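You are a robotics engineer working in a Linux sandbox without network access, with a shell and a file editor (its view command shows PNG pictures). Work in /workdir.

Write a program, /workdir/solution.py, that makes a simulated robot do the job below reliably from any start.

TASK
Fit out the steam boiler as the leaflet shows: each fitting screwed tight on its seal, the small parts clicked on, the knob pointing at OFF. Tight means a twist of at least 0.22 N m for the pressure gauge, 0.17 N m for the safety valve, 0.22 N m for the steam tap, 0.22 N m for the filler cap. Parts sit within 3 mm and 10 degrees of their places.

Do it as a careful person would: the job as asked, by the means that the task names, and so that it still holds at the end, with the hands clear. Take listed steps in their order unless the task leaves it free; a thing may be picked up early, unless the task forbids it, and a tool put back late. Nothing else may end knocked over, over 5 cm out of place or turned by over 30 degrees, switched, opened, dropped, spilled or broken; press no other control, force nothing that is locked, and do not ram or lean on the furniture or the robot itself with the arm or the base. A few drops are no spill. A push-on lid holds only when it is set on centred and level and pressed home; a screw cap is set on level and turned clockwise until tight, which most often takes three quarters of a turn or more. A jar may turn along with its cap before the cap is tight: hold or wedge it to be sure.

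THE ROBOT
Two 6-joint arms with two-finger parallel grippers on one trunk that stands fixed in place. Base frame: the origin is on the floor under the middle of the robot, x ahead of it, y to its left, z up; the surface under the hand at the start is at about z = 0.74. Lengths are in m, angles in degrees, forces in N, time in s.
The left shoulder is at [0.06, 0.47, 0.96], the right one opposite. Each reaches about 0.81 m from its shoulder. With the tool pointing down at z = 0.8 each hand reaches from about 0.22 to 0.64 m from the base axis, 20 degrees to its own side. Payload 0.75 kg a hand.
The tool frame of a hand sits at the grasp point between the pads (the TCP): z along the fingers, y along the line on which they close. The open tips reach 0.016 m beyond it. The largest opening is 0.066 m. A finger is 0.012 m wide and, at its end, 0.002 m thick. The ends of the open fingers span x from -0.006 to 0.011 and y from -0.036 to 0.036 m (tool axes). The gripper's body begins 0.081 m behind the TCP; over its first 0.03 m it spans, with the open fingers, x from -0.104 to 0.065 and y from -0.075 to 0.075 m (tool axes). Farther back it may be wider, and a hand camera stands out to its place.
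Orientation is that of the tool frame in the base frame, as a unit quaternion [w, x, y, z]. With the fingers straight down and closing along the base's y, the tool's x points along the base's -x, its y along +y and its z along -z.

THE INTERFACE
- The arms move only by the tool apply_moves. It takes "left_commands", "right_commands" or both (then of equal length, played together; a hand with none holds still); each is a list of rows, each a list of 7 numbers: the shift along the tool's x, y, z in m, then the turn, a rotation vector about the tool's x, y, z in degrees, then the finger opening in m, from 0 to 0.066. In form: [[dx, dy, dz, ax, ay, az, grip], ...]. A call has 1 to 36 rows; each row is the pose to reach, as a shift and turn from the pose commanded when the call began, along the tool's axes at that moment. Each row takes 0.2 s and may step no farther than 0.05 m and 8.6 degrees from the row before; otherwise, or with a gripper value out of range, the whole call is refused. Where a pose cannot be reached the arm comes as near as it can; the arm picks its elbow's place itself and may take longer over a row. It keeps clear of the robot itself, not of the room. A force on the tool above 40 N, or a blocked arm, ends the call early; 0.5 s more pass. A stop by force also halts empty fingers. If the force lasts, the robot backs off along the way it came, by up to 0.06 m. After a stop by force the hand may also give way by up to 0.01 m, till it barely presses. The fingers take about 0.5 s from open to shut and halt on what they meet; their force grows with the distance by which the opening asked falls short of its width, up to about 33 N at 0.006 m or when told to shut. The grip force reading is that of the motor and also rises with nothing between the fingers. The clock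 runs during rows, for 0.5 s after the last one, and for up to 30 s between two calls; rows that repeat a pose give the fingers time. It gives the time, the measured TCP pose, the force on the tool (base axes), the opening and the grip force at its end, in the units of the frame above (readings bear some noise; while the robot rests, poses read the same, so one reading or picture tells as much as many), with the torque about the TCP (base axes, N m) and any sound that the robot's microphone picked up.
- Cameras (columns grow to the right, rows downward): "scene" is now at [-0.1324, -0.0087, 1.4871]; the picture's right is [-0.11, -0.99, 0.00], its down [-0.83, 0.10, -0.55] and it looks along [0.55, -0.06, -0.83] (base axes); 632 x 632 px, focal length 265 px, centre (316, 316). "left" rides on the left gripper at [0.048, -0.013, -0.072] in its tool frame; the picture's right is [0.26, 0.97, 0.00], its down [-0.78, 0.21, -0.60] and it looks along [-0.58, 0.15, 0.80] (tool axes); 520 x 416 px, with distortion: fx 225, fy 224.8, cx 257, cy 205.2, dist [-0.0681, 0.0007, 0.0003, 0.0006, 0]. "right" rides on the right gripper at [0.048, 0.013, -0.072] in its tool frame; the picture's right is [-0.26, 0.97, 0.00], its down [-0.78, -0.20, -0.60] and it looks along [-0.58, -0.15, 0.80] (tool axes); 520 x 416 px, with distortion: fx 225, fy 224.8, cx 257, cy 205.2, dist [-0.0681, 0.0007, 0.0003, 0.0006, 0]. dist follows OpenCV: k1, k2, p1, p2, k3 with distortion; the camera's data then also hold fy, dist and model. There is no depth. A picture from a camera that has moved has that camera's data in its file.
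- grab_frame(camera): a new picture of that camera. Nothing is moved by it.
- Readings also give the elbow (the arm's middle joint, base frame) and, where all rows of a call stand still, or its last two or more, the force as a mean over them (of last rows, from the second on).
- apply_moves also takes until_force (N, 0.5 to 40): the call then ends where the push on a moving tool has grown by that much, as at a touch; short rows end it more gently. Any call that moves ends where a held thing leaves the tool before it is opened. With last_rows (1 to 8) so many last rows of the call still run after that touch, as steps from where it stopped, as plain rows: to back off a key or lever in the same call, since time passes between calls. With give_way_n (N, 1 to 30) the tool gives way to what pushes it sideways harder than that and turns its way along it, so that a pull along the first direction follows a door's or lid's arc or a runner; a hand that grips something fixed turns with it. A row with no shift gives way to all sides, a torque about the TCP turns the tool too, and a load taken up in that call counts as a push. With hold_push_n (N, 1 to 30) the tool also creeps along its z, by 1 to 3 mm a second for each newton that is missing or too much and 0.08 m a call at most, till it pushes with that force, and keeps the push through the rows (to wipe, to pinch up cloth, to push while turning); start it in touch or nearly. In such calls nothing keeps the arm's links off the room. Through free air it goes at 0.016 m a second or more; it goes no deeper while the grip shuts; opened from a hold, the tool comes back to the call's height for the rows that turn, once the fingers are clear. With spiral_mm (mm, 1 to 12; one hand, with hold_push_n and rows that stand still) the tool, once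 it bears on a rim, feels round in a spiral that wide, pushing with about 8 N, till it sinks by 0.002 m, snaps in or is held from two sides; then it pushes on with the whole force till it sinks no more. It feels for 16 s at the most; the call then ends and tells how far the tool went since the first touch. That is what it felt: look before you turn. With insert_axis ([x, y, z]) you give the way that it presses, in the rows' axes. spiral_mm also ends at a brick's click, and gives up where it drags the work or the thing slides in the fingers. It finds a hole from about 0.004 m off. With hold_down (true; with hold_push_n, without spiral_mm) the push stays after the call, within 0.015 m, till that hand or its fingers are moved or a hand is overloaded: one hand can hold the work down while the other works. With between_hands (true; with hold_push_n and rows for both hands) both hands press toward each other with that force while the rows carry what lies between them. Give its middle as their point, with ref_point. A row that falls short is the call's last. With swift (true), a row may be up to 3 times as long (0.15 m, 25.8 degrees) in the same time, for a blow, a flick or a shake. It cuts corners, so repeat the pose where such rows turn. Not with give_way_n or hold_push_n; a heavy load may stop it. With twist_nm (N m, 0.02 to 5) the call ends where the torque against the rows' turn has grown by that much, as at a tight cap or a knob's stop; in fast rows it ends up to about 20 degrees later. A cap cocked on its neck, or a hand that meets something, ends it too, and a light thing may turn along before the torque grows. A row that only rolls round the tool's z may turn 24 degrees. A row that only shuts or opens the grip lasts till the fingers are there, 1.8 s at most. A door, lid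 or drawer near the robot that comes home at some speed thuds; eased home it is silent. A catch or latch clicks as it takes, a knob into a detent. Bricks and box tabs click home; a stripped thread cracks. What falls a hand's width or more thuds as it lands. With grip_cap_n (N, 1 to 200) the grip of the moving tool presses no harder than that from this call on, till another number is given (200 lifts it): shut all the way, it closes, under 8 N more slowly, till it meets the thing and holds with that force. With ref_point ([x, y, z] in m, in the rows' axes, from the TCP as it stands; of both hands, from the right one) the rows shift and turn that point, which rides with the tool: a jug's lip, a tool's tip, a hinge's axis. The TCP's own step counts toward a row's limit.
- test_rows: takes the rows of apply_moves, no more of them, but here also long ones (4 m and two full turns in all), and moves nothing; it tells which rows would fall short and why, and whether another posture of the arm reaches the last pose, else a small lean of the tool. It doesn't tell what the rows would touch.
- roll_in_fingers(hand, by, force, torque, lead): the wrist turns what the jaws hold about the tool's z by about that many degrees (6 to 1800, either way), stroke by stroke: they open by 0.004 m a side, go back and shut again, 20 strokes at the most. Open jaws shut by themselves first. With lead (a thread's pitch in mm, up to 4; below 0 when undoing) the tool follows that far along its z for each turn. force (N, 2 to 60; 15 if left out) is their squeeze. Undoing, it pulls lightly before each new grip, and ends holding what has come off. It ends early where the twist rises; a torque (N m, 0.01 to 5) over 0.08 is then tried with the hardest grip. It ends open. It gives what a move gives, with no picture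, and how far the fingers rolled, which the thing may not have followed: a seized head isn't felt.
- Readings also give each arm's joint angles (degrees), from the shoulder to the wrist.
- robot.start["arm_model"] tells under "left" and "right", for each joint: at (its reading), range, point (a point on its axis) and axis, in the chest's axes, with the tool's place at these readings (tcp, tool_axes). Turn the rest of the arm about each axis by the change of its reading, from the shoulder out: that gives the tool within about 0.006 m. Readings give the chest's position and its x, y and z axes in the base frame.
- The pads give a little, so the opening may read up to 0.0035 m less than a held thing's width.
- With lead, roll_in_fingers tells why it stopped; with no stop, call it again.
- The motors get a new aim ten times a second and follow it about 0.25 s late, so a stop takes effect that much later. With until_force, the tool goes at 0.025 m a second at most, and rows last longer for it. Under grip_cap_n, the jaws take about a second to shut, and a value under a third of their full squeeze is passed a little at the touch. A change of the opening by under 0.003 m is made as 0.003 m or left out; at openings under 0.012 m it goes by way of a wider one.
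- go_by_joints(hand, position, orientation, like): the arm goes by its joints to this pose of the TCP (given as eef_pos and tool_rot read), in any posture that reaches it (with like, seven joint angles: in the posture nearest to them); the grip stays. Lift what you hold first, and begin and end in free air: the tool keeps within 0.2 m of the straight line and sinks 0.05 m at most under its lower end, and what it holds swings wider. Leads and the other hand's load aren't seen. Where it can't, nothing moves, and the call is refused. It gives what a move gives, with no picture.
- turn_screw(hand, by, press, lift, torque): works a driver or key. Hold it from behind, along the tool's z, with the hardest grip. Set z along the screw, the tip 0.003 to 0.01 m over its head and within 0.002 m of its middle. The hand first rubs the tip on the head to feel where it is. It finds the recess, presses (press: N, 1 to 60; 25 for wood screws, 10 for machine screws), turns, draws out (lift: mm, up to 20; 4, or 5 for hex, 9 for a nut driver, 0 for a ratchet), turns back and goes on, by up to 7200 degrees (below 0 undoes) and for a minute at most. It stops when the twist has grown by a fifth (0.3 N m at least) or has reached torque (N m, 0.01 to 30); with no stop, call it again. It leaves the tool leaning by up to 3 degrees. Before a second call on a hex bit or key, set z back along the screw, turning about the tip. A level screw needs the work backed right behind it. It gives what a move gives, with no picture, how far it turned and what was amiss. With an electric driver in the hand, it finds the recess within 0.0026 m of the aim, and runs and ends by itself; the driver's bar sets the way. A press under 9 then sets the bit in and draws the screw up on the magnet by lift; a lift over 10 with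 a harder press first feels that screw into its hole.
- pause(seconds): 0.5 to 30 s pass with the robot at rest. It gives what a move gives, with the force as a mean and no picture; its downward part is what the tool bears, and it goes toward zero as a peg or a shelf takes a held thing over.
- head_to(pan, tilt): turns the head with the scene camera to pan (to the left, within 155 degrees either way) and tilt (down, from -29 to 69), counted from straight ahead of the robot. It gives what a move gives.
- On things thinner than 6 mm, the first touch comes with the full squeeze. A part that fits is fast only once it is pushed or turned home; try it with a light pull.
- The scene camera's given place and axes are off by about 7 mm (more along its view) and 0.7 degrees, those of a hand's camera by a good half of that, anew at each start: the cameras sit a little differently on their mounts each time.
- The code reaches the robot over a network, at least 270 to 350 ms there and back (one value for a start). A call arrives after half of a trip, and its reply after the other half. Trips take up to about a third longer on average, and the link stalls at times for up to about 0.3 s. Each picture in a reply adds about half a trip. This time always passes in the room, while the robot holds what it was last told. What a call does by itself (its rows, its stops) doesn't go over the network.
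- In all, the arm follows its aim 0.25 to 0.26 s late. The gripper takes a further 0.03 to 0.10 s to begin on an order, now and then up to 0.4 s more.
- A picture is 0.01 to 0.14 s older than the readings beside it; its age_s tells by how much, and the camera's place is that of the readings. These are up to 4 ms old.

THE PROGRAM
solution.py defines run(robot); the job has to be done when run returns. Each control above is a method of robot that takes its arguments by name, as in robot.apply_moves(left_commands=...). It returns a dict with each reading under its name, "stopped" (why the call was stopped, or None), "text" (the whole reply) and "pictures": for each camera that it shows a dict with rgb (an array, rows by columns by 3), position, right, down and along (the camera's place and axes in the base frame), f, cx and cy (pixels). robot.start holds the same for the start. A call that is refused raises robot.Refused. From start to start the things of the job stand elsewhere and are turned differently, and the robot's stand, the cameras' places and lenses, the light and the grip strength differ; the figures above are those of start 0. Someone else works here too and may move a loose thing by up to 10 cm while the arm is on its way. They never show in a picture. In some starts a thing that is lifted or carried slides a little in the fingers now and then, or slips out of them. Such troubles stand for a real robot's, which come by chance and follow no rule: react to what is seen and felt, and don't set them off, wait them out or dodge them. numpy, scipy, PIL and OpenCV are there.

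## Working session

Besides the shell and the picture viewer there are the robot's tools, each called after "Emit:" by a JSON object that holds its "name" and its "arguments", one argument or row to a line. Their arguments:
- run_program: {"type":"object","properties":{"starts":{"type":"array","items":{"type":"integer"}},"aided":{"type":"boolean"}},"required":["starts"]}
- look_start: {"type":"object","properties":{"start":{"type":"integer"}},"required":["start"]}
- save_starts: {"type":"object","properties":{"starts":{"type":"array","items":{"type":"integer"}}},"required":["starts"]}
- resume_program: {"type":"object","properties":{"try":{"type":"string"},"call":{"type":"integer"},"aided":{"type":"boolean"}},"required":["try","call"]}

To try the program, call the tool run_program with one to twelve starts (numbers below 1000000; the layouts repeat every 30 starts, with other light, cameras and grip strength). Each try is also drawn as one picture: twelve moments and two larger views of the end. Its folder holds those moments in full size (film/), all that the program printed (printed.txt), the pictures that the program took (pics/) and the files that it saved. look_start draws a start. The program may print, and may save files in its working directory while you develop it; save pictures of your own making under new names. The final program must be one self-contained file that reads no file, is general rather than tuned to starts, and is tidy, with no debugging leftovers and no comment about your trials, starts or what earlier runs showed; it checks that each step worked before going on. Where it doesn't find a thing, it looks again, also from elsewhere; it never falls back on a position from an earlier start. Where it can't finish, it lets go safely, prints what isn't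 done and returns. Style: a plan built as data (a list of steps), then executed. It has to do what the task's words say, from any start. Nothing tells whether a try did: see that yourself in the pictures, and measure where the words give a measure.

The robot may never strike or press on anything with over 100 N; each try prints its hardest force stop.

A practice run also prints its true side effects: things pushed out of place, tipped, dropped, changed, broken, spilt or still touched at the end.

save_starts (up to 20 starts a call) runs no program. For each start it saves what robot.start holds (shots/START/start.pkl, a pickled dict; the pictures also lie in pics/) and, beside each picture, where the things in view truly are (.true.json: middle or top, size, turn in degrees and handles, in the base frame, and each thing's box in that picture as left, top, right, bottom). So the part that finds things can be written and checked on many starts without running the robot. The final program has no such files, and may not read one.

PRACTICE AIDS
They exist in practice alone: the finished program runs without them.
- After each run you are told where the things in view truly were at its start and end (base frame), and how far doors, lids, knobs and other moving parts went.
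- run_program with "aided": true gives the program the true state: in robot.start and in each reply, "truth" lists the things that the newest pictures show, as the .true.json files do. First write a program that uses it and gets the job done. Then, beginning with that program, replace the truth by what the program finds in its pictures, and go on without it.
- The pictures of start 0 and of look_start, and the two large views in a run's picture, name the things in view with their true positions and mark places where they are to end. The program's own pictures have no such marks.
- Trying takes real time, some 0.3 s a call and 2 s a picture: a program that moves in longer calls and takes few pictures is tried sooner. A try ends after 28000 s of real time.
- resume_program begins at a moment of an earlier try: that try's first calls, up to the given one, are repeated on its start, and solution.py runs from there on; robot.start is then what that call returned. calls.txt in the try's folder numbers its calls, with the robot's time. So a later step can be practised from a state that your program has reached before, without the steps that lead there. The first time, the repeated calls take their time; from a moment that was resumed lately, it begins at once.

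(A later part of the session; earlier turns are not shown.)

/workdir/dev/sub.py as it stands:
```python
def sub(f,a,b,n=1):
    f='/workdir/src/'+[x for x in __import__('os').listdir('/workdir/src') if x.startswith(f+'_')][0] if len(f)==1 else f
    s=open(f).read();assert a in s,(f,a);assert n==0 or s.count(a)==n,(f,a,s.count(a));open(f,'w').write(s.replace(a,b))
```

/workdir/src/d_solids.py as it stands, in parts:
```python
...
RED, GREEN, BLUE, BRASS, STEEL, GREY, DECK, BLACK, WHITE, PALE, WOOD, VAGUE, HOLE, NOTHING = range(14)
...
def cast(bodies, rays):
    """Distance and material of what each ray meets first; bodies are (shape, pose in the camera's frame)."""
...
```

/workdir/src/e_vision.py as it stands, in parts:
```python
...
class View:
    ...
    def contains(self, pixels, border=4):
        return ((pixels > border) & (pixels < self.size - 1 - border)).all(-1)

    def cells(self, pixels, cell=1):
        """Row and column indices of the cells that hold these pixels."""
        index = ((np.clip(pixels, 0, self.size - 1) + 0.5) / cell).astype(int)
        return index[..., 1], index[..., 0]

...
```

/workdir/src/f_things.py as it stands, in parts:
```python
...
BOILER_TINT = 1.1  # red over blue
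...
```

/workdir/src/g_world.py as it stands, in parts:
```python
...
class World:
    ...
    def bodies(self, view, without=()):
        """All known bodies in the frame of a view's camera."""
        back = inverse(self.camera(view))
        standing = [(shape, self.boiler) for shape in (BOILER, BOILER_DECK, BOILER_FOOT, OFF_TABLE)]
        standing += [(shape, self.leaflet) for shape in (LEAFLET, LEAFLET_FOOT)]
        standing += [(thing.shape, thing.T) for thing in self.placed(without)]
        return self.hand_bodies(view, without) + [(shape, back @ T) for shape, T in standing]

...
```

```bash
cd /workdir; cat src/g_world.py
```

```text
# ---------------------------------------------------------------------------- what is known of the scene

# The unknowns of the calibration, with their usual sizes: for each arm its joint offsets, its camera's
# mount and its footing; then the height and tilt of the robot's stand, and the boiler's shift and turn.
ARM_DOUBT = [1.0, 0.6, 0.6, 3.0, 2.0, 3.5] + [3.5 * MM] * 3 + [0.35] * 3 + [1.5 * MM] * 3 + [0.15] * 2
DOUBT = np.diag(ARM_DOUBT * 2 + [2 * MM, 0.3, 0.3, 0.012, 0.012, 1.2]) ** 2
OWN = {'left': slice(0, 17), 'right': slice(17, 34)}
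CELL = 0.004
FAINT, LIKELY, SURE = 0.26, 0.38, 0.72
GRID = np.stack(np.meshgrid(np.arange(0.235, 0.83, CELL), np.arange(-0.66, 0.66, CELL), indexing='ij'), -1)


def from_above(side, point, tilt=0.0, azimuth=0.0, roll=0.0):
    """A tool pose pointing down at a point, leaning outward from the shoulder or by an azimuth from that."""
    outward = heading(np.asarray(point) - SHOULDER[side])
    return shift(*np.moveaxis(point, -1, 0)) @ rot('z', outward + azimuth) @ rot('y', 180 - tilt) @ rot('z', roll)


def on_peg(thing, T, tilt=25):
    return thing.is_ring and tilt_of(T) < tilt and abs(T[2, 3] - TABLE - PEG_SEAT - MM) < 0.006


def on_site(thing, T):
    return not thing.is_ring and tilt_of(T) < 10 and any(norm(gap(T, haunt)[:3]) < 0.005 for haunt in thing.haunts)


def lies_flat(thing, T):
    return thing.is_ring and tilt_of(T) < 25


def leaning(ring):
    """The pose, from its seat, of a ring that leans on its peg with the far edge on the board."""
    return shift(0, -0.008, 0) @ rot('x', np.degrees(np.arcsin(min(0.0127 / ring.radius, 0.92))))


class World:
    """The arms' true joint angles, the boiler's place and the things' places, all worked out from pictures."""

    def __init__(self, robot):
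        self.robot = robot
        self.arms = {}
        self.arms.update({side: Arm(robot, side, self.arms) for side in SIDES})
        self.things = make_things()
        self.rng = np.random.default_rng(0)
        self.errors, self.doubt = np.zeros(len(DOUBT)), DOUBT
        self.first_views, self.last_views, self.tints = {}, {}, dict.fromkeys(SIDES, 1.0)
        self.boiler_guess = self.leaflet = self.last_taken = None
        self.dragged = np.zeros(3)  # how far prying has shifted the seal board

    # The calibration

    def mount(self, side, errors):
        return nudge(nominal_mount(side), errors[..., OWN[side]][..., 6:12])

    def stand(self, side, errors):
        zero = 0 * errors[..., :1]
        footing = nudge(np.eye(4), np.concatenate([errors[..., OWN[side]][..., 12:], zero], -1), SHOULDER[side])
        whole = np.concatenate([zero, zero, errors[..., 34:37], zero], -1)
        return nudge(np.eye(4), whole, np.array([0.45, 0, TABLE])) @ footing

    def camera(self, view, errors=None):
        errors = self.errors if errors is None else errors
        tool = forward(view.side, view.read + errors[..., OWN[view.side]][..., :6])
        return self.stand(view.side, errors) @ tool @ self.mount(view.side, errors)

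    def boiler_at(self, errors):
        return shift(errors[..., 37], errors[..., 38]) @ self.boiler_guess @ rot('z', errors[..., 39])

    @property
    def boiler(self):
        return self.boiler_at(self.errors)

    def adopt(self, errors, doubt):
        self.errors, self.doubt = errors, doubt
        for side, arm in self.arms.items():
            arm.offset, arm.mount, arm.stand = errors[OWN[side]][:6], self.mount(side, errors), self.stand(side, errors)

    def calibrate(self, targets, search_with=(), least=0.25):
        """Updates the calibration from (view, shape, place, others), if the pictures bear the fit out."""
        targets = [(view, shape, lambda x, place=place: place(self.errors + x), others)
                   for view, shape, place, others in targets]
        start, reaches = None, (3, 2, 2)
        if search_with:
            backdrops = [Backdrop(view, others) for view, _, _, others in targets]
            seeds = self.rng.multivariate_normal(0 * self.errors, 0.6 * self.doubt, 500)
            start, _ = search(lambda x: np.mean([backdrop.overlap(shape, target[2](x)) for backdrop, target, shapes
                                                 in zip(backdrops, targets, search_with) for shape in shapes], 0),
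                              0.3 * self.doubt, seeds, rounds=10)
            reaches = (9, 7, 5, 4, 3, 2, 2)
        x, doubt, outlines = fit(targets, self.doubt, start, reaches)
        trusted = bool(agreement(outlines) > least and sum(outline.support for outline in outlines) > 40)
        if trusted:
            self.adopt(self.errors + x, doubt)
        return trusted

    def finger_targets(self, view):
        return [(view, finger, lambda errors, s=s: inverse(self.mount(view.side, errors)) @ shift(y=s * view.width / 2),
                 self.hand_bodies(view)[2:]) for finger, s in zip(FINGER, (1, -1))]

    def boiler_target(self, view):
        others = [body for body in self.bodies(view) if body[0] is not BOILER]
        return view, BOILER, lambda errors: inverse(self.camera(view, errors)) @ self.boiler_at(errors), others

    def calibrate_mount(self, view):
        """Fits the camera's mount to the open fingers in its picture."""
        self.first_views[view.side] = view
        self.calibrate(self.finger_targets(view), [[finger] for finger in FINGER])

    def calibrate_on_boiler(self, view, searching=False):
        view.shows_boiler = self.calibrate([self.boiler_target(view)], [[BOILER, BOILER_MARKS]] * searching)
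        return view.shows_boiler

    def calibrate_afresh(self, views):
        """Solves for the whole calibration from all these views at once."""
        for _ in range(2):
            targets = [target for view in views for target in (self.boiler_target(view), *self.finger_targets(view))]
            self.adopt(*fit(targets, DOUBT, self.errors, (10, 7, 4, 3, 2, 2))[:2])

    def calibrate_colours(self, views):
        """Takes a camera's colour cast from the boiler's grey top in its views."""
        top, colours = apply(self.boiler, np.mgrid[-0.08:0.09:0.01, -0.14:0.14:0.01, :1].reshape(3, -1).T), []
        for view in views:
            rays = unit(apply(inverse(self.camera(view)), top))
            pixels = view.project(rays)
            colours.append(view.raw[view.cells(pixels[view.contains(pixels) & (cast(self.bodies(view), rays)[1] == GREY)])])
        red, _, blue = np.median(np.vstack(colours), 0)
        self.tints[views[0].side] = np.clip(red / blue / BOILER_TINT, 0.75, 1.33)
        for view in views:
            view.balance(self.tints[view.side])

    def find_fixtures(self, picture):
        """A first place for the boiler, and the leaflet's, from a picture of the head camera."""
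        view = View(picture)
        back = inverse(pose(picture['position'], np.array([picture['right'], picture['down'], picture['along']]).T))
        backdrop = Backdrop(view, [])

        def place(x, height):
            return shift(x[..., 0], x[..., 1], height + x[..., 2]) @ rot('z', x[..., 3])

        def locate(shapes, xs, ys, height, turn_doubt):
            seeds = np.array([(x, y, 0, 0) for x in xs for y in ys])
            doubt = np.diag([0.008, 0.008, 0.005, turn_doubt]) ** 2
            x, score = search(lambda x: np.mean([backdrop.overlap(shape, back @ place(x, height))
                                                 for shape in shapes], 0), doubt, seeds)
            x += fit([(view, shapes[0], lambda dx: back @ place(x + dx, height), [])], doubt)[0]
            return place(x * [1, 1, 0, 1], height), score

        across = np.arange(-0.2, 0.21, 0.012)
        boiler, score = locate([BOILER, BOILER_MARKS], np.arange(0.36, 0.61, 0.012), across, TABLE + BOILER_HEIGHT, 1)
        self.boiler_guess = pose(boiler[:3, 3])
        self.leaflet = locate([LEAFLET], np.arange(0.64, 0.79, 0.02), across[::2], TABLE, 4)[0]
        return score > 0.05

    def refit_leaflet(self, views):
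        """Places the leaflet by the hands' views, as the head's does not tell its distance well."""
        def place(x):
            return self.leaflet @ shift(x[..., 0], x[..., 1]) @ rot('z', x[..., 2])

        targets = [(view, LEAFLET, lambda x, back=inverse(self.camera(view)): back @ place(x),
                    [body for body in self.bodies(view) if body[0] is not LEAFLET]) for view in views]
        fits = [fit(targets, np.diag([0.03, 0.02, 2]) ** 2, np.array([x, 0, 0]), (14, 9, 5, 3, 2))
                for x in (0.02, 0, -0.02, -0.04, -0.06, -0.08)]
        self.leaflet = place(max(fits, key=lambda found: agreement(found[2]))[0])

    # What stands where

    def placed(self, without=()):
        held = [arm.held for arm in self.arms.values()]
        return [thing for thing in self.things.values()
                if thing.T is not None and thing not in without and thing not in held]

    def bulks(self, without=()):
        bulks = ROOM_BULKS + [LEAFLET_BULK.moved(self.leaflet)] + [bulk.moved(self.boiler) for bulk in BOILER_BULKS]
        return bulks + [bulk.moved(thing.T) for thing in self.placed(without) for bulk in thing.bulks]

    def hand_bodies(self, view, without=()):
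        back = inverse(self.arms[view.side].mount)
        load = [] if view.held is None or view.held in without else [(view.held.shape, back @ view.in_hand)]
        return [(shape, back @ shift(y=s * view.width / 2)) for pair in (FINGER, KNUCKLE)
                for shape, s in zip(pair, (1, -1))] + load

    def bodies(self, view, without=()):
        """All known bodies in the frame of a view's camera."""
        back = inverse(self.camera(view))
        standing = [(shape, self.boiler) for shape in (BOILER, BOILER_DECK, BOILER_FOOT, OFF_TABLE)]
        standing += [(shape, self.leaflet) for shape in (LEAFLET, LEAFLET_FOOT)]
        standing += [(thing.shape, thing.T) for thing in self.placed(without)]
        return self.hand_bodies(view, without) + [(shape, back @ T) for shape, T in standing]

    def floor(self, xy):
        """The height of what a thing would rest on at these places."""
        supports = [bulk.moved(self.boiler) for bulk in BOILER_BULKS]
        supports += [bulk.moved(thing.T) for thing in self.placed() if thing.colour == WOOD for bulk in thing.bulks]
        height = np.full(xy.shape[:-1], TABLE)
        for bulk in supports:
            inside = bulk.distance(np.concatenate([xy, np.full(height.shape + (1,), bulk.T[2, 3])], -1)) < 0
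            height = np.maximum(height, inside * (bulk.T[2, 3] + bulk.half[2]))
        return height

    # Looking

    def look(self, arm):
        view = View(self.robot.grab_frame(camera=arm.side)['pictures'][arm.side], self.tints[arm.side])
        view.side, view.read, view.width = arm.side, arm.read, arm.width
        view.held, view.in_hand, view.window = arm.held, arm.in_hand, None
        self.last_views[arm.side] = view
        return view

    def sharpness(self, view, camera, points, distance):
        """From 0 to 1, how well a view from that pose would show each point, past the open or loaded fingers."""
        view = self.first_views[view.side] if view.held is None else view
        if view.window is None:
            clear = np.isinf(Backdrop(view, self.hand_bodies(view)).distance)
            view.window = cv2.erode(clear.astype(np.uint8), np.ones((7, 7) if view.held is None else (3, 3))) > 0
        local = apply(inverse(camera), points)
        pixels, far = view.project(local), norm(local, axis=1)
        shows = view.contains(pixels, 20) & (local[:, 2] > 0.6 * far) & view.window[view.cells(pixels, 4)]
        rays = unit(points - camera[:3, 3])
        for solid, T in ((BOILER_BOX, self.boiler), (LEAFLET.solids[0], self.leaflet)):
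            shows &= solid.hit(apply(inverse(T), camera[:3, 3]), rays @ T[:3, :3]) > far
        return shows * np.minimum(1, (distance / far) ** 2) * ramp(-rays[:, 2], 0.2, 0.65)

    def coverage(self, views, points, distance):
        return sum(self.sharpness(view, self.camera(view), points, distance) for view in views)

    def balls(self, arm):
        balls = hand_balls(max(arm.grip, arm.width))
        return balls if arm.held is None else np.vstack([balls, arm.held.surface(arm.in_hand) + [0, 0, 0, 0.002]])

    def vantage(self, arm, points, worth, distance, bulks, unlike=()):
        """How much of what is worth seeing a hand's camera can show, and from which joint angles;
        postures like those of the given views count less."""
        count, uniform = 2000, self.rng.uniform
        back = uniform(0.7, 1.25, count) * distance - 0.075
        tools = from_above(arm.side, points[self.rng.choice(len(points), count, p=worth / worth.sum())],
                           uniform(0, 55, count), uniform(-130, 130, count), uniform(-180, 180, count)) \
            @ shift(uniform(-0.05, 0.4, count) * back - 0.01, 0, -back)
        q = arm.joints_for(tools)
        usable = np.flatnonzero((slack(q) > 2) & (q[:, 2] > 48) & (tools[:, 1, 3] * SIGN[arm.side] > -0.15))[:250]
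        if len(usable):
            usable = usable[clearance(tools[usable], self.balls(arm), bulks) > 0.022][:110]
        like = (self.first_views if arm.held is None else self.last_views)[arm.side]
        gains = np.array([worth @ self.sharpness(like, tools[i] @ arm.mount, points, distance) for i in usable])
        gains /= 1 + np.abs(q[usable] - arm.q).max(1) / 700
        for view in unlike:
            gains *= ramp(norm((q[usable] - view.read) * [2, 1.5, 1.5, 1, 1, 0.7], axis=1), 10, 130)
        return (gains.max(), q[usable[gains.argmax()]]) if len(gains) else (0.0, None)

    # Finding things

    def refine(self, thing, T, views, doubt, shape=None, reaches=(6, 5, 4, 3, 2, 2)):
        """The pose near T at which the thing's outline lies on the pictures' edges, and how well it does."""
        shape, centre = shape or thing.shape, thing.middle
        scenes = [(view, inverse(self.camera(view)), self.bodies(view, [thing])) for view in views]
        x, _, outlines = fit([(view, shape, lambda x, back=back: back @ vary(T, centre, x), others)
                              for view, back, others in scenes], np.diag(doubt) ** 2, reaches=reaches)
        return vary(T, centre, x), outlines

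    def best_spin(self, thing, T, views, shape):
        """T turned about its axis to where a spout, a mark or a corner shows."""
        period = thing.period or 1
        spins = T @ rot('z', wrap(np.arange(0, period, 90 if thing.colour == WOOD else 15), period))
        lowest = np.array([thing.lowest(spin) for spin in spins])
        spins = spins[lowest > lowest.max() - 0.003]
        scenes = [(view, inverse(self.camera(view)), self.bodies(view, [thing])) for view in views]
        return T if len(spins) == 1 else max(spins, key=lambda spin: sum(
            Outline(view, shape, back @ spin, others, 3).support for view, back, others in scenes))

    def floors(self, xy, radius):
        """The heights of the ground at a place and all round it."""
        return self.floor(xy + radius * np.vstack([(0, 0), rot('z', AZIMUTHS)[:, :2, 0]]))

    def peg_seats(self, thing):
        board = self.things['seal board']
        return [board.T @ PEG_SEATS[thing.name]] if thing.is_ring and board.T is not None else []

    def uneven(self, thing, T):
        """Whether there is a step in the ground that the thing may lie across, or a wall that a ring may lean on."""
        centre = apply(T, thing.shape.centre)
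        floors = self.floors(centre[:2], thing.shape.radius)
        steps = (floors > floors.min() + 3 * MM) & (thing.is_ring | (floors < centre[2] + 2 * MM))
        return thing.colour != WOOD and not on_peg(thing, T, 8) and not on_site(thing, T) and steps.any()

    def rest_doubt(self, thing, T, spread, swing):
        """How far a resting thing may be from T, in the order of vary(); on level ground its tilt is known."""
        uneven, lying = self.uneven(thing, T), abs(T[2, 2]) < 0.8
        tipping = 8 if thing.is_ring and (uneven or tilt_of(T) > 8) else 4 if uneven else 2 if lying else 0.3
        return np.array([spread, spread, (4 if uneven else 2) * MM, tipping, tipping, swing if lying else 0.1, 10])

    def grounded(self, thing, T, rest):
        """T at the height of a peg's seat, or of a resting pose if the ground is even, or else over the ground."""
        if on_peg(thing, T, 8):
            return shift(*T[:2, 3], TABLE + PEG_SEAT)
        if on_site(thing, T):
            return T
        if self.uneven(thing, T):
            foot = min(apply(T, thing.shape.corners), key=lambda corner: corner[2])
            return above(T, max(0, self.floors(foot[:2], 0.006).min() - foot[2]))
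        return above(T, apply(rest, thing.middle)[2] - apply(T, thing.middle)[2])

    def sightings(self, thing, colour, height, backdrops):
        """The places where most views show a patch of one of the thing's colours, that high over the ground."""
        points = np.dstack([GRID, self.floor(GRID) + height])
        seen = weight = 0
        for backdrop in backdrops:
            local = apply(inverse(self.camera(backdrop.view)), points)
            shows, likeness = backdrop.evidence(local, colour)
            shows = (shows == 1) / (norm(local, axis=-1) ** 2 + 0.05) * 0.1
            seen, weight = seen + shows * likeness, weight + shows
        size = 0.4 * thing.shape.radius / CELL
        near, wide = (cv2.GaussianBlur(seen / (weight + 0.15), (0, 0), size * k) for k in (1, 2.5))
        response = near - 0.7 * wide
        peaks = (response == cv2.dilate(response, np.ones((2 * int(2 * size) + 3,) * 2))) & (response > 0.06)
        return GRID[peaks][np.argsort(-response[peaks])[:4]]

    def try_at(self, thing, T, backdrops, pivot=None, part=None):
        """The merit of the best pose for the thing resting about as at T, turned anyhow round a pivot, and that pose."""
        shape, tilt = thing.whole, tilt_of(T)
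        probes = apply(T, shape.centre) + 0.6 * shape.radius * np.vstack([np.eye(3), -np.eye(3)[:2]])
        shown = [self.coverage([backdrop.view], probes, 0.1).mean() for backdrop in backdrops]
        backdrops = [backdrops[i] for i in np.argsort(shown)[::-1][:3] if shown[i] > 0.15 * max(shown)]
        if not backdrops:
            return 0.0, None
        views, lying = [backdrop.view for backdrop in backdrops], 20 < tilt < 160
        pivot = thing.middle if pivot is None else pivot
        backs = [inverse(self.camera(view)) for view in views]

        def overlap(poses):
            return np.mean([backdrop.overlap(part or shape, back @ poses) for backdrop, back in zip(backdrops, backs)], 0)

        yaws, spins = range(0, 360 if lying else 1, 20), range(0, thing.period or 1, 90 if lying else 15)
        seeds = np.array([(0, 0, 0, 0, 0, yaw, spin) for yaw in yaws for spin in spins], float)
        doubt = self.rest_doubt(thing, T, 0.002 + 0.12 * shape.radius, 12)
        x, score = search(lambda x: overlap(vary(T, pivot, x)), np.diag(doubt) ** 2, seeds)
        best, reaches = (0.0, None), (24, 24, 18, 18, 12, 6, 4) if shape.radius > 0.08 else (6, 4)
        for flip in (0, 180)[:1 + lying]:
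            if score > 0.1 and best[0] < SURE:
                found, _ = self.refine(thing, vary(T, pivot, x + flip * np.eye(7)[5]), views, doubt, shape, reaches)
                found = self.best_spin(thing, found, views, shape)
                found, outlines = self.refine(thing, found, views, doubt, shape, (4, 3, 2))
                merit = agreement(outlines) + 0.3 * overlap(found[None])[0] - thing.habit * (abs(tilt - thing.tilts[0]) > 20)
                best = max(best, (merit, self.grounded(thing, found, T)), key=lambda claim: claim[0])
        return best

    def leads(self, thing, backdrops):
        """Yields the poses round which a thing is to be sought, likely ones first, with the rest of what try_at takes."""
        pegs = self.peg_seats(thing)
        for T in pegs + thing.haunts + thing.expected + [above(T, 3 * MM) @ rot('y', 21) for T in pegs]:
            yield T, thing.middle
        for T in pegs:
            yield T @ leaning(thing), inverse(leaning(thing))[:3, 3]
        for tilt, (colour, part) in product(thing.tilts, thing.clues.items()):
            patch = thing.patch(colour)
            *beside, height = apply(thing.resting(tilt, 0, 0, 0), patch)
            places = self.sightings(thing, colour, height, backdrops)
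            for xy in places:
                yield thing.resting(tilt, *xy - beside, self.floor(xy)), patch, part
            for xy, lean in product(places, (28, 55, 85) * thing.is_ring):
                for floor in np.unique(self.floors(xy, thing.radius))[:2]:
                    yield thing.resting(lean, *xy, floor), patch

    def claim(self, thing, backdrops):
        """The merit of the thing's likeliest pose in these views, and that pose."""
        best = (0.0, None)
        for T, *how in self.leads(thing, backdrops):
            best = max(best, self.try_at(thing, T, backdrops, *how), key=lambda found: found[0])
            if best[0] >= SURE:
                break
        return best

    def identify(self, views):
        """Places the things that are not yet placed: the wooden ones in turn, then whichever shows best."""
        missing = [thing for thing in self.things.values() if thing.T is None]
        for group in [[t] for t in missing if t.colour == WOOD] + [[t for t in missing if t.colour != WOOD]]:
            claims = {}
            while group:
                if len(claims) < len(group):
                    backdrops = [Backdrop(view, self.bodies(view)) for view in views]
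                    claims.update({thing: self.claim(thing, backdrops) for thing in group if thing not in claims})
                winner = max(group, key=lambda thing: claims[thing][0])
                if claims[winner][0] < LIKELY:
                    break
                winner.T = claims.pop(winner)[1]
                group.remove(winner)
                claims = {thing: (merit, T) for thing, (merit, T) in claims.items() if T is None or norm(
                    apply(T, thing.middle) - winner.centre) > 0.7 * (thing.shape.radius + winner.shape.radius)}

    def follow_board(self, views):
        """Follows the seal board, which shifts at a touch, and the rings that still sit on its pegs."""
        board, riders = self.things['seal board'], [thing for thing in self.placed() if on_peg(thing, thing.T, 8)]
        if board.T is None or self.coverage(views, board.centre[None], 0.2)[0] < 0.5:
            return
        riders = [ring for ring in riders if norm(gap(ring.T, self.peg_seats(ring)[0])[:3]) < 0.015]
        for ring in riders:
            ring.T = None
        board.whole = laden(board, riders)
        merit, T = self.try_at(board, board.T, [Backdrop(view, self.bodies(view, [board])) for view in views])
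        if merit > LIKELY and abs(gap(T, board.T)[5]) < 40:
            board.T = T
        for ring in riders:
            ring.T = self.peg_seats(ring)[0]

    def review(self, views):
        """Places anew whatever these views show not to be where it was, and what is missing."""
        self.follow_board(views)
        gone = {}
        for thing in self.placed():
            if not thing.fitted and self.coverage(views, thing.centre[None], 0.2)[0] > 0.9:
                backdrops = [Backdrop(view, self.bodies(view, [thing])) for view in views]
                merit, T = self.try_at(thing, thing.T, backdrops)
                if merit < LIKELY:
                    gone[thing], thing.T = thing.T, None
                elif norm(apply(T, thing.middle) - thing.centre) > 0.006:
                    thing.T = T
        self.identify(views)
        for thing, T in gone.items():
            thing.T = T if thing.T is None else thing.T
```

```bash
cd /workdir/dev && python - <<'E'
from sub import sub
sub('g','''            colours.append(view.raw[view.cells(pixels[view.contains(pixels) & (cast(self.bodies(view), rays)[1] == GREY)])])
        red, _, blue = np.median(np.vstack(colours), 0)
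        self.tints[views[0].side] = np.clip(red / blue / BOILER_TINT, 0.75, 1.33)
''','''            colours.extend(view.raw[view.cells(pixels[view.contains(pixels) & (cast(self.bodies(view), rays)[1] == DECK)])])
        if colours:
            red, _, blue = np.median(colours, 0)
            self.tints[views[0].side] = np.clip(red / blue / BOILER_TINT, 0.75, 1.33)
''')
E
cd ..; cat src/e_vision.py; cat dev/e27.py dev/e28.py mk.sh
```

```text
# ---------------------------------------------------------------------------- fitting shapes to pictures

TONES = np.array([(1 / 3, 1 / 3, 1 / 3), (1, -1, 0), (0.5, 0.5, -1)])


def material_maps(rgb):
    """For each material, how much each pixel looks like it, from 0 to 255."""
    r, g, b = cv2.split(cv2.GaussianBlur(rgb.astype(np.float32) / 255, (0, 0), 0.7))
    high, low = np.maximum(np.maximum(r, g), b), np.minimum(np.minimum(r, g), b)
    scale = high + 0.06
    red = ramp((r - g - np.maximum(g - b, 0)) / scale, 0.18, 0.36)
    yellow = (g - b) / (g + 0.03)
    gleam = ramp(g / scale, 0.82, 0.88) * ramp(yellow, 0.08, 0.18) * ramp(r, 0.8, 0.95)
    golden = ramp(yellow, 0.41, 0.55) * (r > 0.9 * g) * (r < 2.2 * g)
    brass = np.maximum(golden, gleam)
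    colourless = ramp((high - low + 0.5 * (r - b)) / scale, 0.42, 0.24)
    brown = ramp((r - b) / scale, 0.15, 0.3) * (1 - red) * (1 - brass) * (r > g)
    level = np.quantile(r[brown > 0.9], 0.5) if (brown > 0.9).any() else 0.5
    level = np.clip(level, 0.38, 0.62)
    grey = colourless * ramp(high, 0.13, 0.24)
    dark = np.maximum(ramp(high, 0.27, 0.17), ramp(high / cv2.blur(scale, (15, 15)), 0.72, 0.52))
    black = np.maximum(colourless * ramp(high, 0.75, 0.45), 0.8 * dark * (1 - brass) * (1 - red))
    maps = {RED: red, GREEN: ramp((g - np.maximum(r, b)) / scale, 0.05, 0.22), BLUE: ramp((b - r) / scale, 0.25, 0.45),
            BRASS: brass, STEEL: grey, GREY: grey, DECK: grey, BLACK: black,
            WHITE: colourless * ramp(low, 0.5, 0.72), PALE: colourless * ramp(low / level, 0.7, 0.95),
            WOOD: np.minimum(brown * ramp(r / level, 1.25, 1.5) + gleam * (1 - golden), 1),
            VAGUE: 0.35 + 0.65 * grey, HOLE: 0 * r, NOTHING: brown * (1 - black)}
    return np.array([(maps[material] * 255).astype(np.uint8) for material in range(NOTHING + 1)])


class View:
    """One picture and the lens that took it."""

    def __init__(self, picture, tint=1.0):
        self.raw = np.asarray(picture['rgb'])
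        self.size = np.array(self.raw.shape[1::-1])
        self.focal = np.array([picture['f'], picture.get('fy', picture['f'])])
        self.middle = np.array([picture['cx'], picture['cy']])
        self.distortion = picture.get('dist', np.zeros(5))
        self.balance(tint)

    def balance(self, tint):
        """Takes out a colour cast, given as its ratio of red to blue."""
        self.rgb = np.clip(self.raw * tint ** np.array([-0.5, 0, 0.5]), 0, 255).astype(np.uint8, order='C')
        self.maps = material_maps(self.rgb)

    def project(self, points):
        x, y = np.moveaxis(points[..., :2] / np.maximum(points[..., 2:], 1e-3), -1, 0)
        k1, k2, p1, p2 = self.distortion[:4]
        square = np.minimum(x * x + y * y, 3.6)
        radial = 1 + square * (k1 + k2 * square)
        return np.stack([x * radial + 2 * p1 * x * y + p2 * (square + 2 * x * x),
                         y * radial + 2 * p2 * x * y + p1 * (square + 2 * y * y)], -1) * self.focal + self.middle

    def rays(self, pixels):
        rays = np.c_[(pixels - self.middle) / self.focal, np.ones(len(pixels))]
        for _ in range(8):
            rays[:, :2] += (pixels - self.project(rays)) / self.focal
        return unit(rays)

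    def contains(self, pixels, border=4):
        return ((pixels > border) & (pixels < self.size - 1 - border)).all(-1)

    def cells(self, pixels, cell=1):
        """Row and column indices of the cells that hold these pixels."""
        index = ((np.clip(pixels, 0, self.size - 1) + 0.5) / cell).astype(int)
        return index[..., 1], index[..., 0]

    def likeness(self, materials, pixels):
        return self.maps[(materials, *self.cells(pixels))] / 255


class Backdrop:
    """What the known bodies hide in a view, and which colours they account for."""
    CELL = 4

    def __init__(self, view, bodies):
        columns, rows = -(-view.size // self.CELL)
        pixels = (np.mgrid[:rows, :columns][::-1].reshape(2, -1).T + 0.5) * self.CELL - 0.5
        distance, material = (a.reshape(rows, columns) for a in cast(bodies, view.rays(pixels)))
        self.view, self.distance = view, distance
        colourless = [STEEL, GREY, DECK, BLACK, WHITE, PALE, VAGUE]
        self.fresh = np.array([cv2.erode((~np.isin(material, colourless if kind in colourless else kind))
                                         .astype(np.float32), np.ones((3, 3))) for kind in range(NOTHING + 1)])
        self.fresh[PALE, material == WHITE] = 0.7  # a dial may stand in front of the leaflet
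        deck = cv2.erode((material == DECK).astype(np.uint8), np.ones((3, 3))) > 0
        if deck.any():  # on the boiler's even top, whatever is much darker or lighter stands out
            light = view.rgb[view.cells(pixels)].max(1).reshape(rows, columns)
            self.fresh[colourless] += deck * (np.abs(light / (np.median(light[deck]) + 1) - 0.88) > 0.28)

    def evidence(self, points, materials):
        """For points in the camera's frame: whether each would show, and whether its material shows there."""
        pixels = self.view.project(points)
        cells = self.view.cells(pixels, self.CELL)
        shows = self.view.contains(pixels) & (self.distance[cells] > norm(points, axis=-1) * 0.95 - 0.004)
        return shows * self.fresh[(materials, *cells)], self.view.likeness(materials, pixels)

    def overlap(self, shape, poses):
        """How well the shape, at each pose, covers pixels of its own colours: 1 at best, 0 where unseen."""
        points, normals, materials = shape.skin
        points = apply(poses, points)
        facing = np.maximum(-(normals @ np.swapaxes(poses[:, :3, :3], 1, 2) * unit(points)).sum(-1), 0)
        shows, likeness = self.evidence(points, materials)
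        return (facing * shows * (likeness - 0.35) / 0.65).sum(1) / (facing.sum(1) + 1e-9)


def search(score, covariance, seeds=None, rounds=8):
    """The parameters that score best near any of the seeds, bred from the best so far in ever smaller steps."""
    rng = np.random.default_rng(0)
    root = np.linalg.cholesky(covariance)
    seeds = np.zeros((1, len(root))) if seeds is None else seeds
    kept = np.c_[np.zeros(seeds.shape), seeds, score(seeds)]
    for i in range(rounds):
        young = np.resize(kept, (max(160, 3 * len(kept)), kept.shape[1]))
        z, seed = np.split(young[:, :-1], 2, axis=1)
        z += rng.normal(size=z.shape) * (rng.random(z.shape) < 0.6) * 1.2 * 0.7 ** i
        young[:, -1] = score(seed + z @ root.T) - 0.006 * (z ** 2).sum(1)
        kept = np.vstack([kept, young])
        kept = kept[np.argsort(-kept[:, -1])[:max(4, 32 >> i // 2)]]
    z, seed = np.split(kept[0, :-1], 2)
    return seed + root @ z, kept[0, -1]


class Outline:
    """The open outline of a shape in a view, and the picture's edges that lie nearest to it."""

    def __init__(self, view, shape, T, others, reach):
        eye = -T[:3, 3] @ T[:3, :3]
        edges = [solid.outline(eye) for solid in shape.solids]
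        inner = np.repeat([solid.material for solid in shape.solids], [len(edge[0]) for edge in edges])
        start, end, outward = (np.vstack(column) for column in zip(*edges))
        start, end, outward = apply(T, start), apply(T, end), outward @ T[:3, :3].T
        lengths = norm(np.cross(unit(start), unit(end)), axis=1) * view.focal[0]
        marks = np.arange(1.0, lengths.sum(), max(2.5, lengths.sum() / 700))
        i = np.searchsorted(np.cumsum(lengths), marks)
        points = end[i] + ((np.cumsum(lengths)[i] - marks) / lengths[i])[:, None] * (start - end)[i]
        framed = view.contains(view.project(points)) & (points[:, 2] > 0.55 * norm(points[:, :2], axis=1))
        points, i = points[framed], i[framed]
        side = unit(np.cross(points, (end - start)[i]))
        side *= np.sign((side * outward[i]).sum(1) + 1e-12)[:, None] / view.focal[0]
        rays = np.vstack([unit(unit(points) + k * side) for k in (-1.5, 0.3, 1.5)])
        distance, material = (a.reshape(3, -1) for a in cast([(shape, T)] + others, rays))
        depth = norm(points, axis=1)
        alone = (material[1] == material[2]) | (material[1] == VAGUE)
        open_ = (material[0] == inner[i]) & (material[2] != inner[i]) & alone \
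            & (distance[1] > depth - 0.0015) & (distance[2] > depth - 0.006)
        self.points, self.count = points[open_], open_.sum()
        if self.count:
            self.match(view, unit(end - start)[i][open_], side[open_], inner[i][open_], material[2][open_], reach)

    def match(self, view, tangent, side, inner, outer, reach):
        pixels = view.project(self.points)
        along = unit(view.project(self.points + 1e-4 * tangent) - pixels)
        across = along[:, ::-1] * [1, -1]
        across *= np.sign(((view.project(self.points + 0.02 * side) - pixels) * across).sum(1))[:, None]
        steps = np.arange(-reach - 2, reach + 2.01, 0.5)
        line = pixels[:, None] + steps[:, None] * across[:, None]
        tones = sum(cv2.remap(view.rgb, (line + k * along[:, None]).astype(np.float32), None, cv2.INTER_CUBIC,
                              borderMode=cv2.BORDER_REPLICATE) / 765 for k in (-0.8, 0, 0.8)) @ TONES.T
        slope = norm(tones[:, 2:] - tones[:, :-2], axis=2)
        before, here, after = slope[:, 2:-4], slope[:, 3:-3], slope[:, 4:-2]
        fall = [maps[:, :-8] - maps[:, 8:] for maps in (view.likeness(m[:, None], line) for m in (inner, outer))]
        contrast = np.clip(np.maximum(fall[0], 0.5 * (fall[0] - fall[1])) + 0.5 * (inner == VAGUE)[:, None], 0, 1)
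        merit = here / (here + 0.08) * (0.4 + 0.6 * contrast) * np.exp(-0.5 * (steps[4:-4] / (0.8 * reach)) ** 2)
        merit *= (here >= before) & (here > after)
        best = np.arange(self.count), merit.argmax(1)
        a, b, c = before[best], here[best], after[best]
        self.offset = steps[4:-4][best[1]] + 0.25 * np.clip((a - c) / (a - 2 * b + c - 1e-9), -2, 2)
        self.weight = (merit[best] > 0) * b ** 2 / (b ** 2 + 0.04 ** 2) * (0.4 + 0.6 * contrast[best])
        moves = [np.broadcast_to(axis, self.points.shape) for axis in np.eye(3)]
        moves += [np.radians(np.cross(axis, self.points)) for axis in np.eye(3)]
        self.rates = np.stack([((view.project(self.points + 1e-6 * move) - pixels) * across).sum(1) * 1e6
                               for move in moves], 1)

    @property
    def support(self):
        """How many points of the outline lie on an edge of the right colours."""
        return (self.weight * np.exp(-(self.offset / 1.2) ** 2)).sum() if self.count else 0.0


VIEW_DOUBT = np.diag([0.15 * MM] * 3 + [0.07] * 3) ** 2


def fit(targets, covariance, x=None, reaches=(6, 5, 4, 3, 2, 2)):
    """Moves parameters till outlines lie on edges. A target is (view, shape, place, other bodies), where
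    place(x) is the shape's pose in that view. Returns the parameters, their covariance and the outlines."""
    prior = np.linalg.inv(covariance)
    x = np.zeros(len(prior)) if x is None else x
    probe = np.sqrt(np.diag(covariance)) * 1e-3
    for reach in reaches:
        outlines, terms = [], []
        for view, shape, place, others in targets:
            poses = place(np.vstack([x, x + np.diag(probe)]))
            outlines.append(Outline(view, shape, poses[0], others, reach))
            if outlines[-1].count > 5:
                moves = poses[1:] @ inverse(poses[0])
                terms.append((outlines[-1], np.c_[moves[:, :3, 3], turn_of(moves[:, :3, :3])].T / probe))
        twists = [np.zeros(6) for _ in terms]
        for width in (0.8, 0.5, 0.35, 0.3):
            information, pull, sums = prior.copy(), -prior @ x, []
            for (outline, chain), twist in zip(terms, twists):
                weight = outline.weight / (1 + ((outline.rates @ twist - outline.offset) / (width * reach)) ** 2) ** 2
                H, g = outline.rates.T @ (weight[:, None] * outline.rates), outline.rates.T @ (weight * outline.offset)
                soften = np.linalg.inv(np.eye(6) + H @ VIEW_DOUBT)
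                sums.append((soften @ H, soften @ g))
                information += chain.T @ sums[-1][0] @ chain
                pull += chain.T @ sums[-1][1]
            step = np.linalg.solve(information, pull)
            twists = [chain @ step + VIEW_DOUBT @ (g - H @ chain @ step) for (_, chain), (H, g) in zip(terms, sums)]
        x = x + step
    return x, np.linalg.inv(information), outlines


def agreement(outlines):
    """The share of the outlines that the pictures bear out."""
    return sum(outline.support for outline in outlines) / (sum(outline.count for outline in outlines) + 10)


def vary(T, centre, x):
    """T turned about its own z by x[6], then nudged by x[:6] about a centre given in its own frame."""
    return nudge(T, x[..., :6], apply(T, centre)) @ rot('z', x[..., 6])
def main(robot):
    simple(fresh(robot),limit=7000)
def main(robot):
    global VERBOSE;VERBOSE=False
    W=Fitter(robot);W.survey();save(W,'survey');o=[]
    for n,t in W.things.items():
        a=robot.truth.get(TN(n))
        if t.T is None or a is None: o.append('%s %s/%s'%(n,'MISSING' if t.T is None else 'ok',a and a['centre']));continue
        e=norm(apply(t.T,t.shape.centre)[:2]-a['centre'][:2])*1e3;dt=abs(angle_between(t.T[:3,2],UP)-a['tilt'])
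        if e>14 or dt>20: o.append('%s e%.0f dt%.0f'%(n,e,dt))
    say('t%.0f cpu%.0f'%(robot.time,time.process_time()),o)
#!/bin/bash
# usage: mk.sh experiment.py  -> builds solution.py from src + recorder + experiment
cd /workdir && cat src/[a-y]_*.py dev/rec.py dev/hlp.py dev/$1 > solution.py && python3 -c "import ast;ast.parse(open('solution.py').read())"
```

```bash
cd /workdir; cat src/l_plan.py src/m_run.py; cat dev/rec.py dev/hlp.py
```

```text
# ---------------------------------------------------------------------------- the job

# Heights are in mm over the boiler's top, for a part's lower end: where it enters its site, where it comes to
# rest by its own weight, and where it sits when it is home. The twist, in N m, makes a fitting tight; the spins
# are the steps of AZIMUTHS by which a part may be turned on its site.
Step = namedtuple('Step', 'action part site entry rest seat twist spins', defaults=[0, range(len(AZIMUTHS))])
FITTING = [
    Step(Fitter.lay_seal, 'black seal', 'WATER', 30.8, 30.0, 4.6),
    Step(Fitter.lay_seal, 'green seal', 'STEAM', 22.8, 22.0, 4.6),
    Step(Fitter.lay_seal, 'red seal', 'SAFETY', 22.8, 21.5, 4.6),
    Step(Fitter.lay_seal, 'blue seal', 'GAUGE', 22.8, 21.5, 4.6),
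    Step(Fitter.drop_in, 'strainer', 'WATER', 30.8, 8.8, 8.8),
    Step(Fitter.screw_on, 'filler cap', 'WATER', 30.8, 14.6, 8.6, twist=0.22),
    Step(Fitter.screw_on, 'safety valve', 'SAFETY', 22.8, 13.1, 8.6, twist=0.17),
    Step(Fitter.screw_on, 'steam tap', 'STEAM', 22.8, 13.1, 8.6, twist=0.22, spins=[*range(2, 7), *range(14, 19)]),
    Step(Fitter.screw_on, 'pressure gauge', 'GAUGE', 22.8, 13.1, 8.6, twist=0.22),
    Step(Fitter.click_on, 'red handwheel', 'STEAM', 66.1, 56.5, 55.0),
    Step(Fitter.click_on, 'green lens', 'green post', 8.6, 2.5, 0.0),
    Step(Fitter.click_on, 'red lens', 'red post', 8.6, 2.5, 0.0),
    Step(Fitter.click_on, 'blue stopper', 'OUTLET', 20.0, 5.0, 2.9),
    Step(Fitter.click_and_point, 'heat knob', 'knob pin', 11.8, 2.5, 0.0, spins=[0]),
]
PLAN = [step._replace(action=Fitter.lay_ready) for step in FITTING[6:] + FITTING[4:6]] + FITTING


def attempt(action):
    for _ in range(3):
        try:
            action()
            return True
        except Trouble as trouble:
            print(f'{action.__name__}: {trouble}')
    return False


def run(robot):
    fitter = Fitter(robot)
    if attempt(fitter.survey):
        for step in PLAN:
            if not fitter.carry_out(step) and step in FITTING:
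                break
        attempt(fitter.withdraw)
    missing = [step.part for step in FITTING if not fitter.things[step.part].fitted]
    print('Not fitted: ' + ', '.join(missing) if missing else 'The boiler is fitted out.')


import pickle, time, traceback
np.set_printoptions(precision=2, suppress=True, linewidth=200)
LOG=[]
class Rec:
    def __init__(s,r): s._r=r;s.start=r.start;s.Refused=r.Refused;s.last=r.start;s.truth={};LOG.append(('start',{},s._strip(r.start)))
    def _strip(s,o):
        d={k:v for k,v in o.items() if k!='pictures'}
        t=o.get('truth') or []
        if isinstance(t,dict): t=t.get('things',[])
        for a in t: s.truth[a['name']]=a
        if 'time' in o: s.time=o['time']
        d['pictures']={c:{k:v for k,v in p.items() if k!='rgb'} for c,p in o.get('pictures',{}).items()};return d
    def __getattr__(s,n):
        def f(**k):
            o=getattr(s._r,n)(**k);LOG.append((n,k,s._strip(o)));s.last=o
            if o.get('stopped') and 'left the tool' not in o['stopped'] and 'torque grew' not in o['stopped'] or 'out of reach' in o['text']: print('!!',ncalls(),(o.get('stopped') or str(extra(o)))[:90])
            return o
        return f
def extra(o): return [l for l in o['text'].split('\n') if not l.startswith(('left_','right_','chest','head pan','time','left joints allow','right joints allow'))]
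def note(tag,**k): LOG.append(('note:'+tag,k,{}))
import builtins
say=builtins.print
TRACE=open('trace.txt','w')
def print(*a,**k): say(*a,**k,file=TRACE,flush=True)
def run(robot):
    try: main(Rec(robot))
    except Exception: say(traceback.format_exc()[-1000:]);print(traceback.format_exc())
    finally: pickle.dump(LOG,open('log.pkl','wb'))
TN=lambda n:n.replace('blue stopper','blue outlet stopper').replace(' lens',' lamp lens')
def ncalls(): return sum(1 for n,_,_ in LOG if not n.startswith('note') and n!='start')+Rec.base
Rec.base=0
def save(W,tag):
    d=dict(tints=W.tints,errors=W.errors,doubt=W.doubt,boiler_guess=W.boiler_guess,leaflet=W.leaflet,call=ncalls(),truth=W.robot.truth,
        things={n:(t.T,t.fitted) for n,t in W.things.items()},arms={s:(a.aim,a.in_step,a.lean,a.grip,a.held and (a.held.name,a.grasp.index),a.in_hand) for s,a in W.arms.items()},
        first={s:(dict(rgb=v.raw,f=v.focal[0],fy=v.focal[1],cx=v.middle[0],cy=v.middle[1],dist=v.distortion),None) for s,v in W.first_views.items()})
    pickle.dump(d,open('ck_%s.pkl'%tag,'wb'));print('ck',tag,d['call'])
def load(W,path):
    d=pickle.load(open('/workdir/runs/%s/ck_%s.pkl'%tuple(path.split(':')),'rb'));W.adopt(d['errors'],d['doubt']);W.boiler_guess,W.leaflet=d['boiler_guess'],d['leaflet'];Rec.base=d['call'];W.tints=d.get('tints',W.tints)
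    if hasattr(W.robot,'truth'): W.robot.truth={**d['truth'],**W.robot.truth}
    for n,(T,f) in d['things'].items(): W.things[n].T,W.things[n].fitted=T,f
    for s,a in W.arms.items(): a.aim,a.in_step,a.lean,a.grip,h,a.in_hand=d['arms'][s];a.held=h and W.things[h[0]];a.grasp=h and W.grasp_at(a.held.holds,h[1])
    for s,(p,m) in d['first'].items(): v=W.first_views[s]=View(p,W.tints[s]);v.side,v.width,v.held,v.window=s,WIDE,None,None
import sys
VERBOSE=False;CUR=[''];MERIT=[0]
E6=np.array([1e3,1e3,1e3,1,1,1])
def hook(cls,name):
    def deco(f):
        old=getattr(cls,name);setattr(cls,name,lambda *a,**k:f(old,*a,**k))
    return deco
def tr(W,n): t=W.robot.truth.get(TN(n),{});return '%s y%s t%s'%(t.get('centre'),t.get('yaw'),t.get('tilt'))
def sounds(arm): return [l[:50] for l in extra(arm.reply) if l.strip() and 'stops so far' not in l][:2] or ''
def caller(n=3): return sys._getframe(n).f_code.co_name
@hook(Handler,'merit')
def _(old,W,th,T,v,outs):
    m=old(W,th,T,v,outs);MERIT.append(round(float(m),2));note('fit',kind=caller(),name=th.name,T=T,agree=agreement(outs),merit=m,errors=W.errors,boiler=W.boiler,side=v.side);return m
@hook(Handler,'check_hand')
def _(old,W,arm,v):
    MERIT.clear();n=arm.held.name
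    try: old(W,arm,v)
    except Trouble: print('   unseen c%d w%.1f'%(ncalls(),arm.width*1e3),MERIT,tr(W,n));raise
@hook(Handler,'take')
def _(old,W,th,g):
    print(' take %s c%d %s hold %d lean %.0f'%(th.name,ncalls(),g.arm.side,th.holds.index(g.hold),angle_between((th.T@g.tool)[:3,2],-UP)),tr(W,th.name));old(W,th,g)
    print('  held c%d w%.1f g%.0f'%(ncalls(),g.arm.width*1e3,g.arm.reply[g.arm.side+'_grasp_force']),MERIT,(gap(g.arm.in_hand@g.tool@pose(g.point),pose(g.point))*E6).round(1),tr(W,th.name))
@hook(Handler,'set_down')
def _(old,W,arm,place,**k):
    th=arm.held;old(W,arm,place,**k);print('  set c%d'%ncalls(),(th.centre*1e3).round(),'t%.0f'%angle_between(th.T[:3,2],UP),tr(W,th.name))
@hook(Handler,'sight')
def _(old,W,arm,site,rest):
    T=old(W,arm,site,rest);e=-arm.error(T,arm.in_hand[:3,3])*E6;note('sight',e=e,name=arm.held.name,in_hand=arm.in_hand)
    if e[2]<rest[2,3]*0+[s.entry-s.rest for s in FITTING if s.part==arm.held.name][0]+8: print('   sight c%d'%ncalls(),e.round(1)[:5],MERIT,tr(W,arm.held.name))
    return T
@hook(Arm,'sink')
def _(old,arm,T,p,**k):
    c=ncalls();left=old(arm,T,p,**k);who=caller()
    if who in('insert','slip_over','shove'): print('  sink c%d n%d'%(ncalls(),ncalls()-c),(-arm.error(T,p)*E6).round(1)[:5],'w%.1f F%.0f'%(arm.width*1e3,norm(arm.force)),tr(arm,CUR[0]),sounds(arm))
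    return left
@hook(Arm,'rub')
def _(old,arm,T,p):
    c=ncalls();R=old(arm,T,p);print('  rub n%d'%(ncalls()-c),(gap(R,T)[:2]*1e3).round(1));return R
@hook(Arm,'push')
def _(old,s,T,p,*a,**k):
    c=s.clicks;n=ncalls();left=old(s,T,p,*a,**k);print('  push c%d n%d left %.1f click %d'%(ncalls(),ncalls()-n,left*1e3,s.clicks-c),s.side[0],'lean %.0f'%angle_between(s.tool[:3,2],-UP),(s.error(T,p)[:2]*1e3).round(1),tr(s,CUR[0]));return left
@hook(Handler,'inspect')
def _(old,W,arm,th,site):
    T=old(W,arm,th,site);print('  seat c%d'%ncalls(),(T[:3,3]*1e3).round(1),'tilt %.1f head %.0f'%(angle_between(T[:3,2],UP),heading(T[:3,0])),tr(W,th.name));return T
@hook(Fitter,'best_stroke')
def _(old,W,th,*a):
    g,stroke=old(W,th,*a)
    if caller()!='look_over': print('  strokes c%d'%ncalls(),g.arm.side,stroke,'lean %.0f'%angle_between(g.tool[:3,2],-UP),caller())
    return g,stroke
@hook(Fitter,'wrench')
def _(old,W,th,g,T,*r,**k):
    e=old(W,th,g,T,*r,**k);print('  turn %.0f'%e[0],e[1],tr(W,CUR[0])[15:]);return e
@hook(Fitter,'twists')
def _(old,W,g,T,stroke):
    L=[]
    try:
        for t in old(W,g,T,stroke): L.append(round(float(t),2));yield t
    finally: print('  twists w%.0f'%(g.arm.width*1e3),L,tr(W,CUR[0])[15:])
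@hook(Handler,'shove')
def _(old,W,th,sh,**k):
    print('  shove',th.name,'c%d t%.0f'%(ncalls(),W.robot.time),(apply(th.T,th.shape.centre)*1e3).round(),'tilt %.0f'%angle_between(th.T[:3,2],UP),tr(W,th.name),'%.1f %s %s way %.0f h%.0f'%(sh.cost,sh.pusher.arm.side,'rake' if sh.pusher.width else 'tips',heading(sh.way),(apply(sh.tool,sh.pusher.end)[2]-TABLE)*1e3));old(W,th,sh,**k)
def fresh(robot,ck=None):
    W=Fitter(robot)
    if ck: load(W,ck)
    else: W.survey();save(W,'survey');print('missing',[n for n,t in W.things.items() if t.T is None])
    return W
def held(W): return W.arms['left' if W.arms['left'].held else 'right']
def simple(W,names=None,stop=False,limit=5500,plan=None):
    out=[];broken=set()
    for step in plan or PLAN:
        ready=step.action is Fitter.lay_ready;tag=('ready ' if ready else '')+step.part
        if (names is None or step.part in names) and not W.things[step.part].fitted and W.robot.time<limit and step.site not in broken:
            c=ncalls();print('==',tag,'t%.0f c%d'%(W.robot.time,c));CUR[0]=step.part
            try:
                ok=W.carry_out(step)
                if ok and ncalls()>c: save(W,tag.replace(' ','_'))
                if not ok: print('FAILED',tag);attempt(W.withdraw)
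            except Exception: print(traceback.format_exc());ok=False;out.append('EXC')
            if not ok: broken.add(step.site)
            if not ok or W.things[step.part].misses or ready and ncalls()>c: out.append('%s %s'%(tag,'FAILED' if not ok else '+%d'%W.things[step.part].misses))
            if stop and not ok: break
    attempt(W.withdraw);s='END t%.0f cpu %.0f c%d %s'%(W.robot.time,time.process_time(),ncalls(),'; '.join(out));say(s);print(s)
NAMES=[s.part for s in FITTING]
@hook(Handler,'pry')
def _(old,W,th,under):
    print(' pry %s c%d'%(th.name,ncalls()),tr(W,th.name),tr(W,'seal board'))
    try: old(W,th,under)
    finally: print('  pried c%d'%ncalls(),None if th.T is None else ((th.centre*1e3).round(),round(tilt_of(th.T))),tr(W,th.name),tr(W,'seal board'))
@hook(Arm,'creep')
def _(old,arm,g,p):
    far=norm((g-apply(arm.tool,p))[:2]);c=ncalls();Z=[];st=arm.step_to
    def f(*a): st(*a);Z.append(round((apply(arm.tool,p)-g)[2]*1e3))
    arm.step_to=f
    try: old(arm,g,p)
    finally: del arm.step_to
    if far>.02: print('   creep c%d'%ncalls(),((apply(arm.tool,p)-g)*1e3).round(),Z,'F%.0f'%norm(arm.force))
@hook(Arm,'check_aim')
def _(old,arm):
    a=arm.aim;old(arm)
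    if arm.aim is not a: print('   aim lost c%d'%ncalls(),caller(),(arm.aim-a).round(1))
```

```bash
cd /workdir && ./mk.sh e28.py
```

```text
(no output)
```

Emit:
{"name": "run_program", "arguments": {
  "starts": [182],
  "aided": true
}}

```text
start 182: the program ran to its end; ended at 108 s after 46 calls; force stops 0; side effects: none; picture: runs/096_start182/film.png
truly, at the start (base frame, m): red seal middle [0.566, 0.25, 0.764], turned -68.0 degrees; green seal middle [0.61, 0.343, 0.764], turned -68.0 degrees; black seal middle [0.636, 0.278, 0.764], turned -68.0 degrees; strainer middle [0.333, 0.272, 0.759], turned -127.0 degrees; pressure gauge middle [0.337, -0.143, 0.762], turned 113.0 degrees; safety valve middle [0.58, -0.449, 0.763], turned -31.0 degrees; steam tap middle [0.666, -0.078, 0.751], turned -86.0 degrees; filler cap middle [0.606, -0.383, 0.773], turned -116.0 degrees; red handwheel middle [0.528, -0.553, 0.748], turned -112.0 degrees; red lamp lens middle [0.327, 0.062, 0.748], turned -59.0 degrees; green lamp lens middle [0.562, 0.145, 0.748], turned 55.0 degrees; heat knob middle [0.336, -0.434, 0.75], turned 135.0 degrees; blue outlet stopper middle [0.421, -0.275, 0.75], turned 83.0 degrees; stopper stand middle [0.355, -0.255, 0.75], turned -90.0 degrees; fitting board middle [0.577, -0.393, 0.75], turned -90.0 degrees; seal board middle [0.59, 0.298, 0.754], turned -68.0 degrees
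truly, at the end (base frame, m): red seal middle [0.566, 0.25, 0.764], turned -68.0 degrees; green seal middle [0.61, 0.343, 0.764], turned -68.0 degrees; black seal middle [0.636, 0.278, 0.764], turned -68.0 degrees; strainer middle [0.333, 0.272, 0.759], turned -127.0 degrees; pressure gauge middle [0.337, -0.143, 0.762], turned 113.0 degrees; safety valve middle [0.58, -0.449, 0.763], turned -31.0 degrees; filler cap middle [0.606, -0.383, 0.773], turned -116.0 degrees; red handwheel middle [0.528, -0.553, 0.748], turned -112.0 degrees; red lamp lens middle [0.327, 0.062, 0.748], turned -59.0 degrees; heat knob middle [0.336, -0.434, 0.75], turned 135.0 degrees; blue outlet stopper middle [0.421, -0.275, 0.75], turned 83.0 degrees; stopper stand middle [0.355, -0.255, 0.75], turned -90.0 degrees; seal board middle [0.59, 0.298, 0.754], turned -68.0 degrees
Traceback (most recent call last):
  File "solution.py", line 2629, in run
    try: main(Rec(robot))
         ~~~~^^^^^^^^^^^^
  File "solution.py", line 2748, in main
    W=Fitter(robot);W.survey();save(W,'survey');o=[]
                    ~~~~~~~~^^
  File "solution.py", line 1654, in survey
    raise Trouble(f'the {side} camera cannot make out the boiler')
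<run_path>.Trouble: the right camera cannot make out the boiler
```

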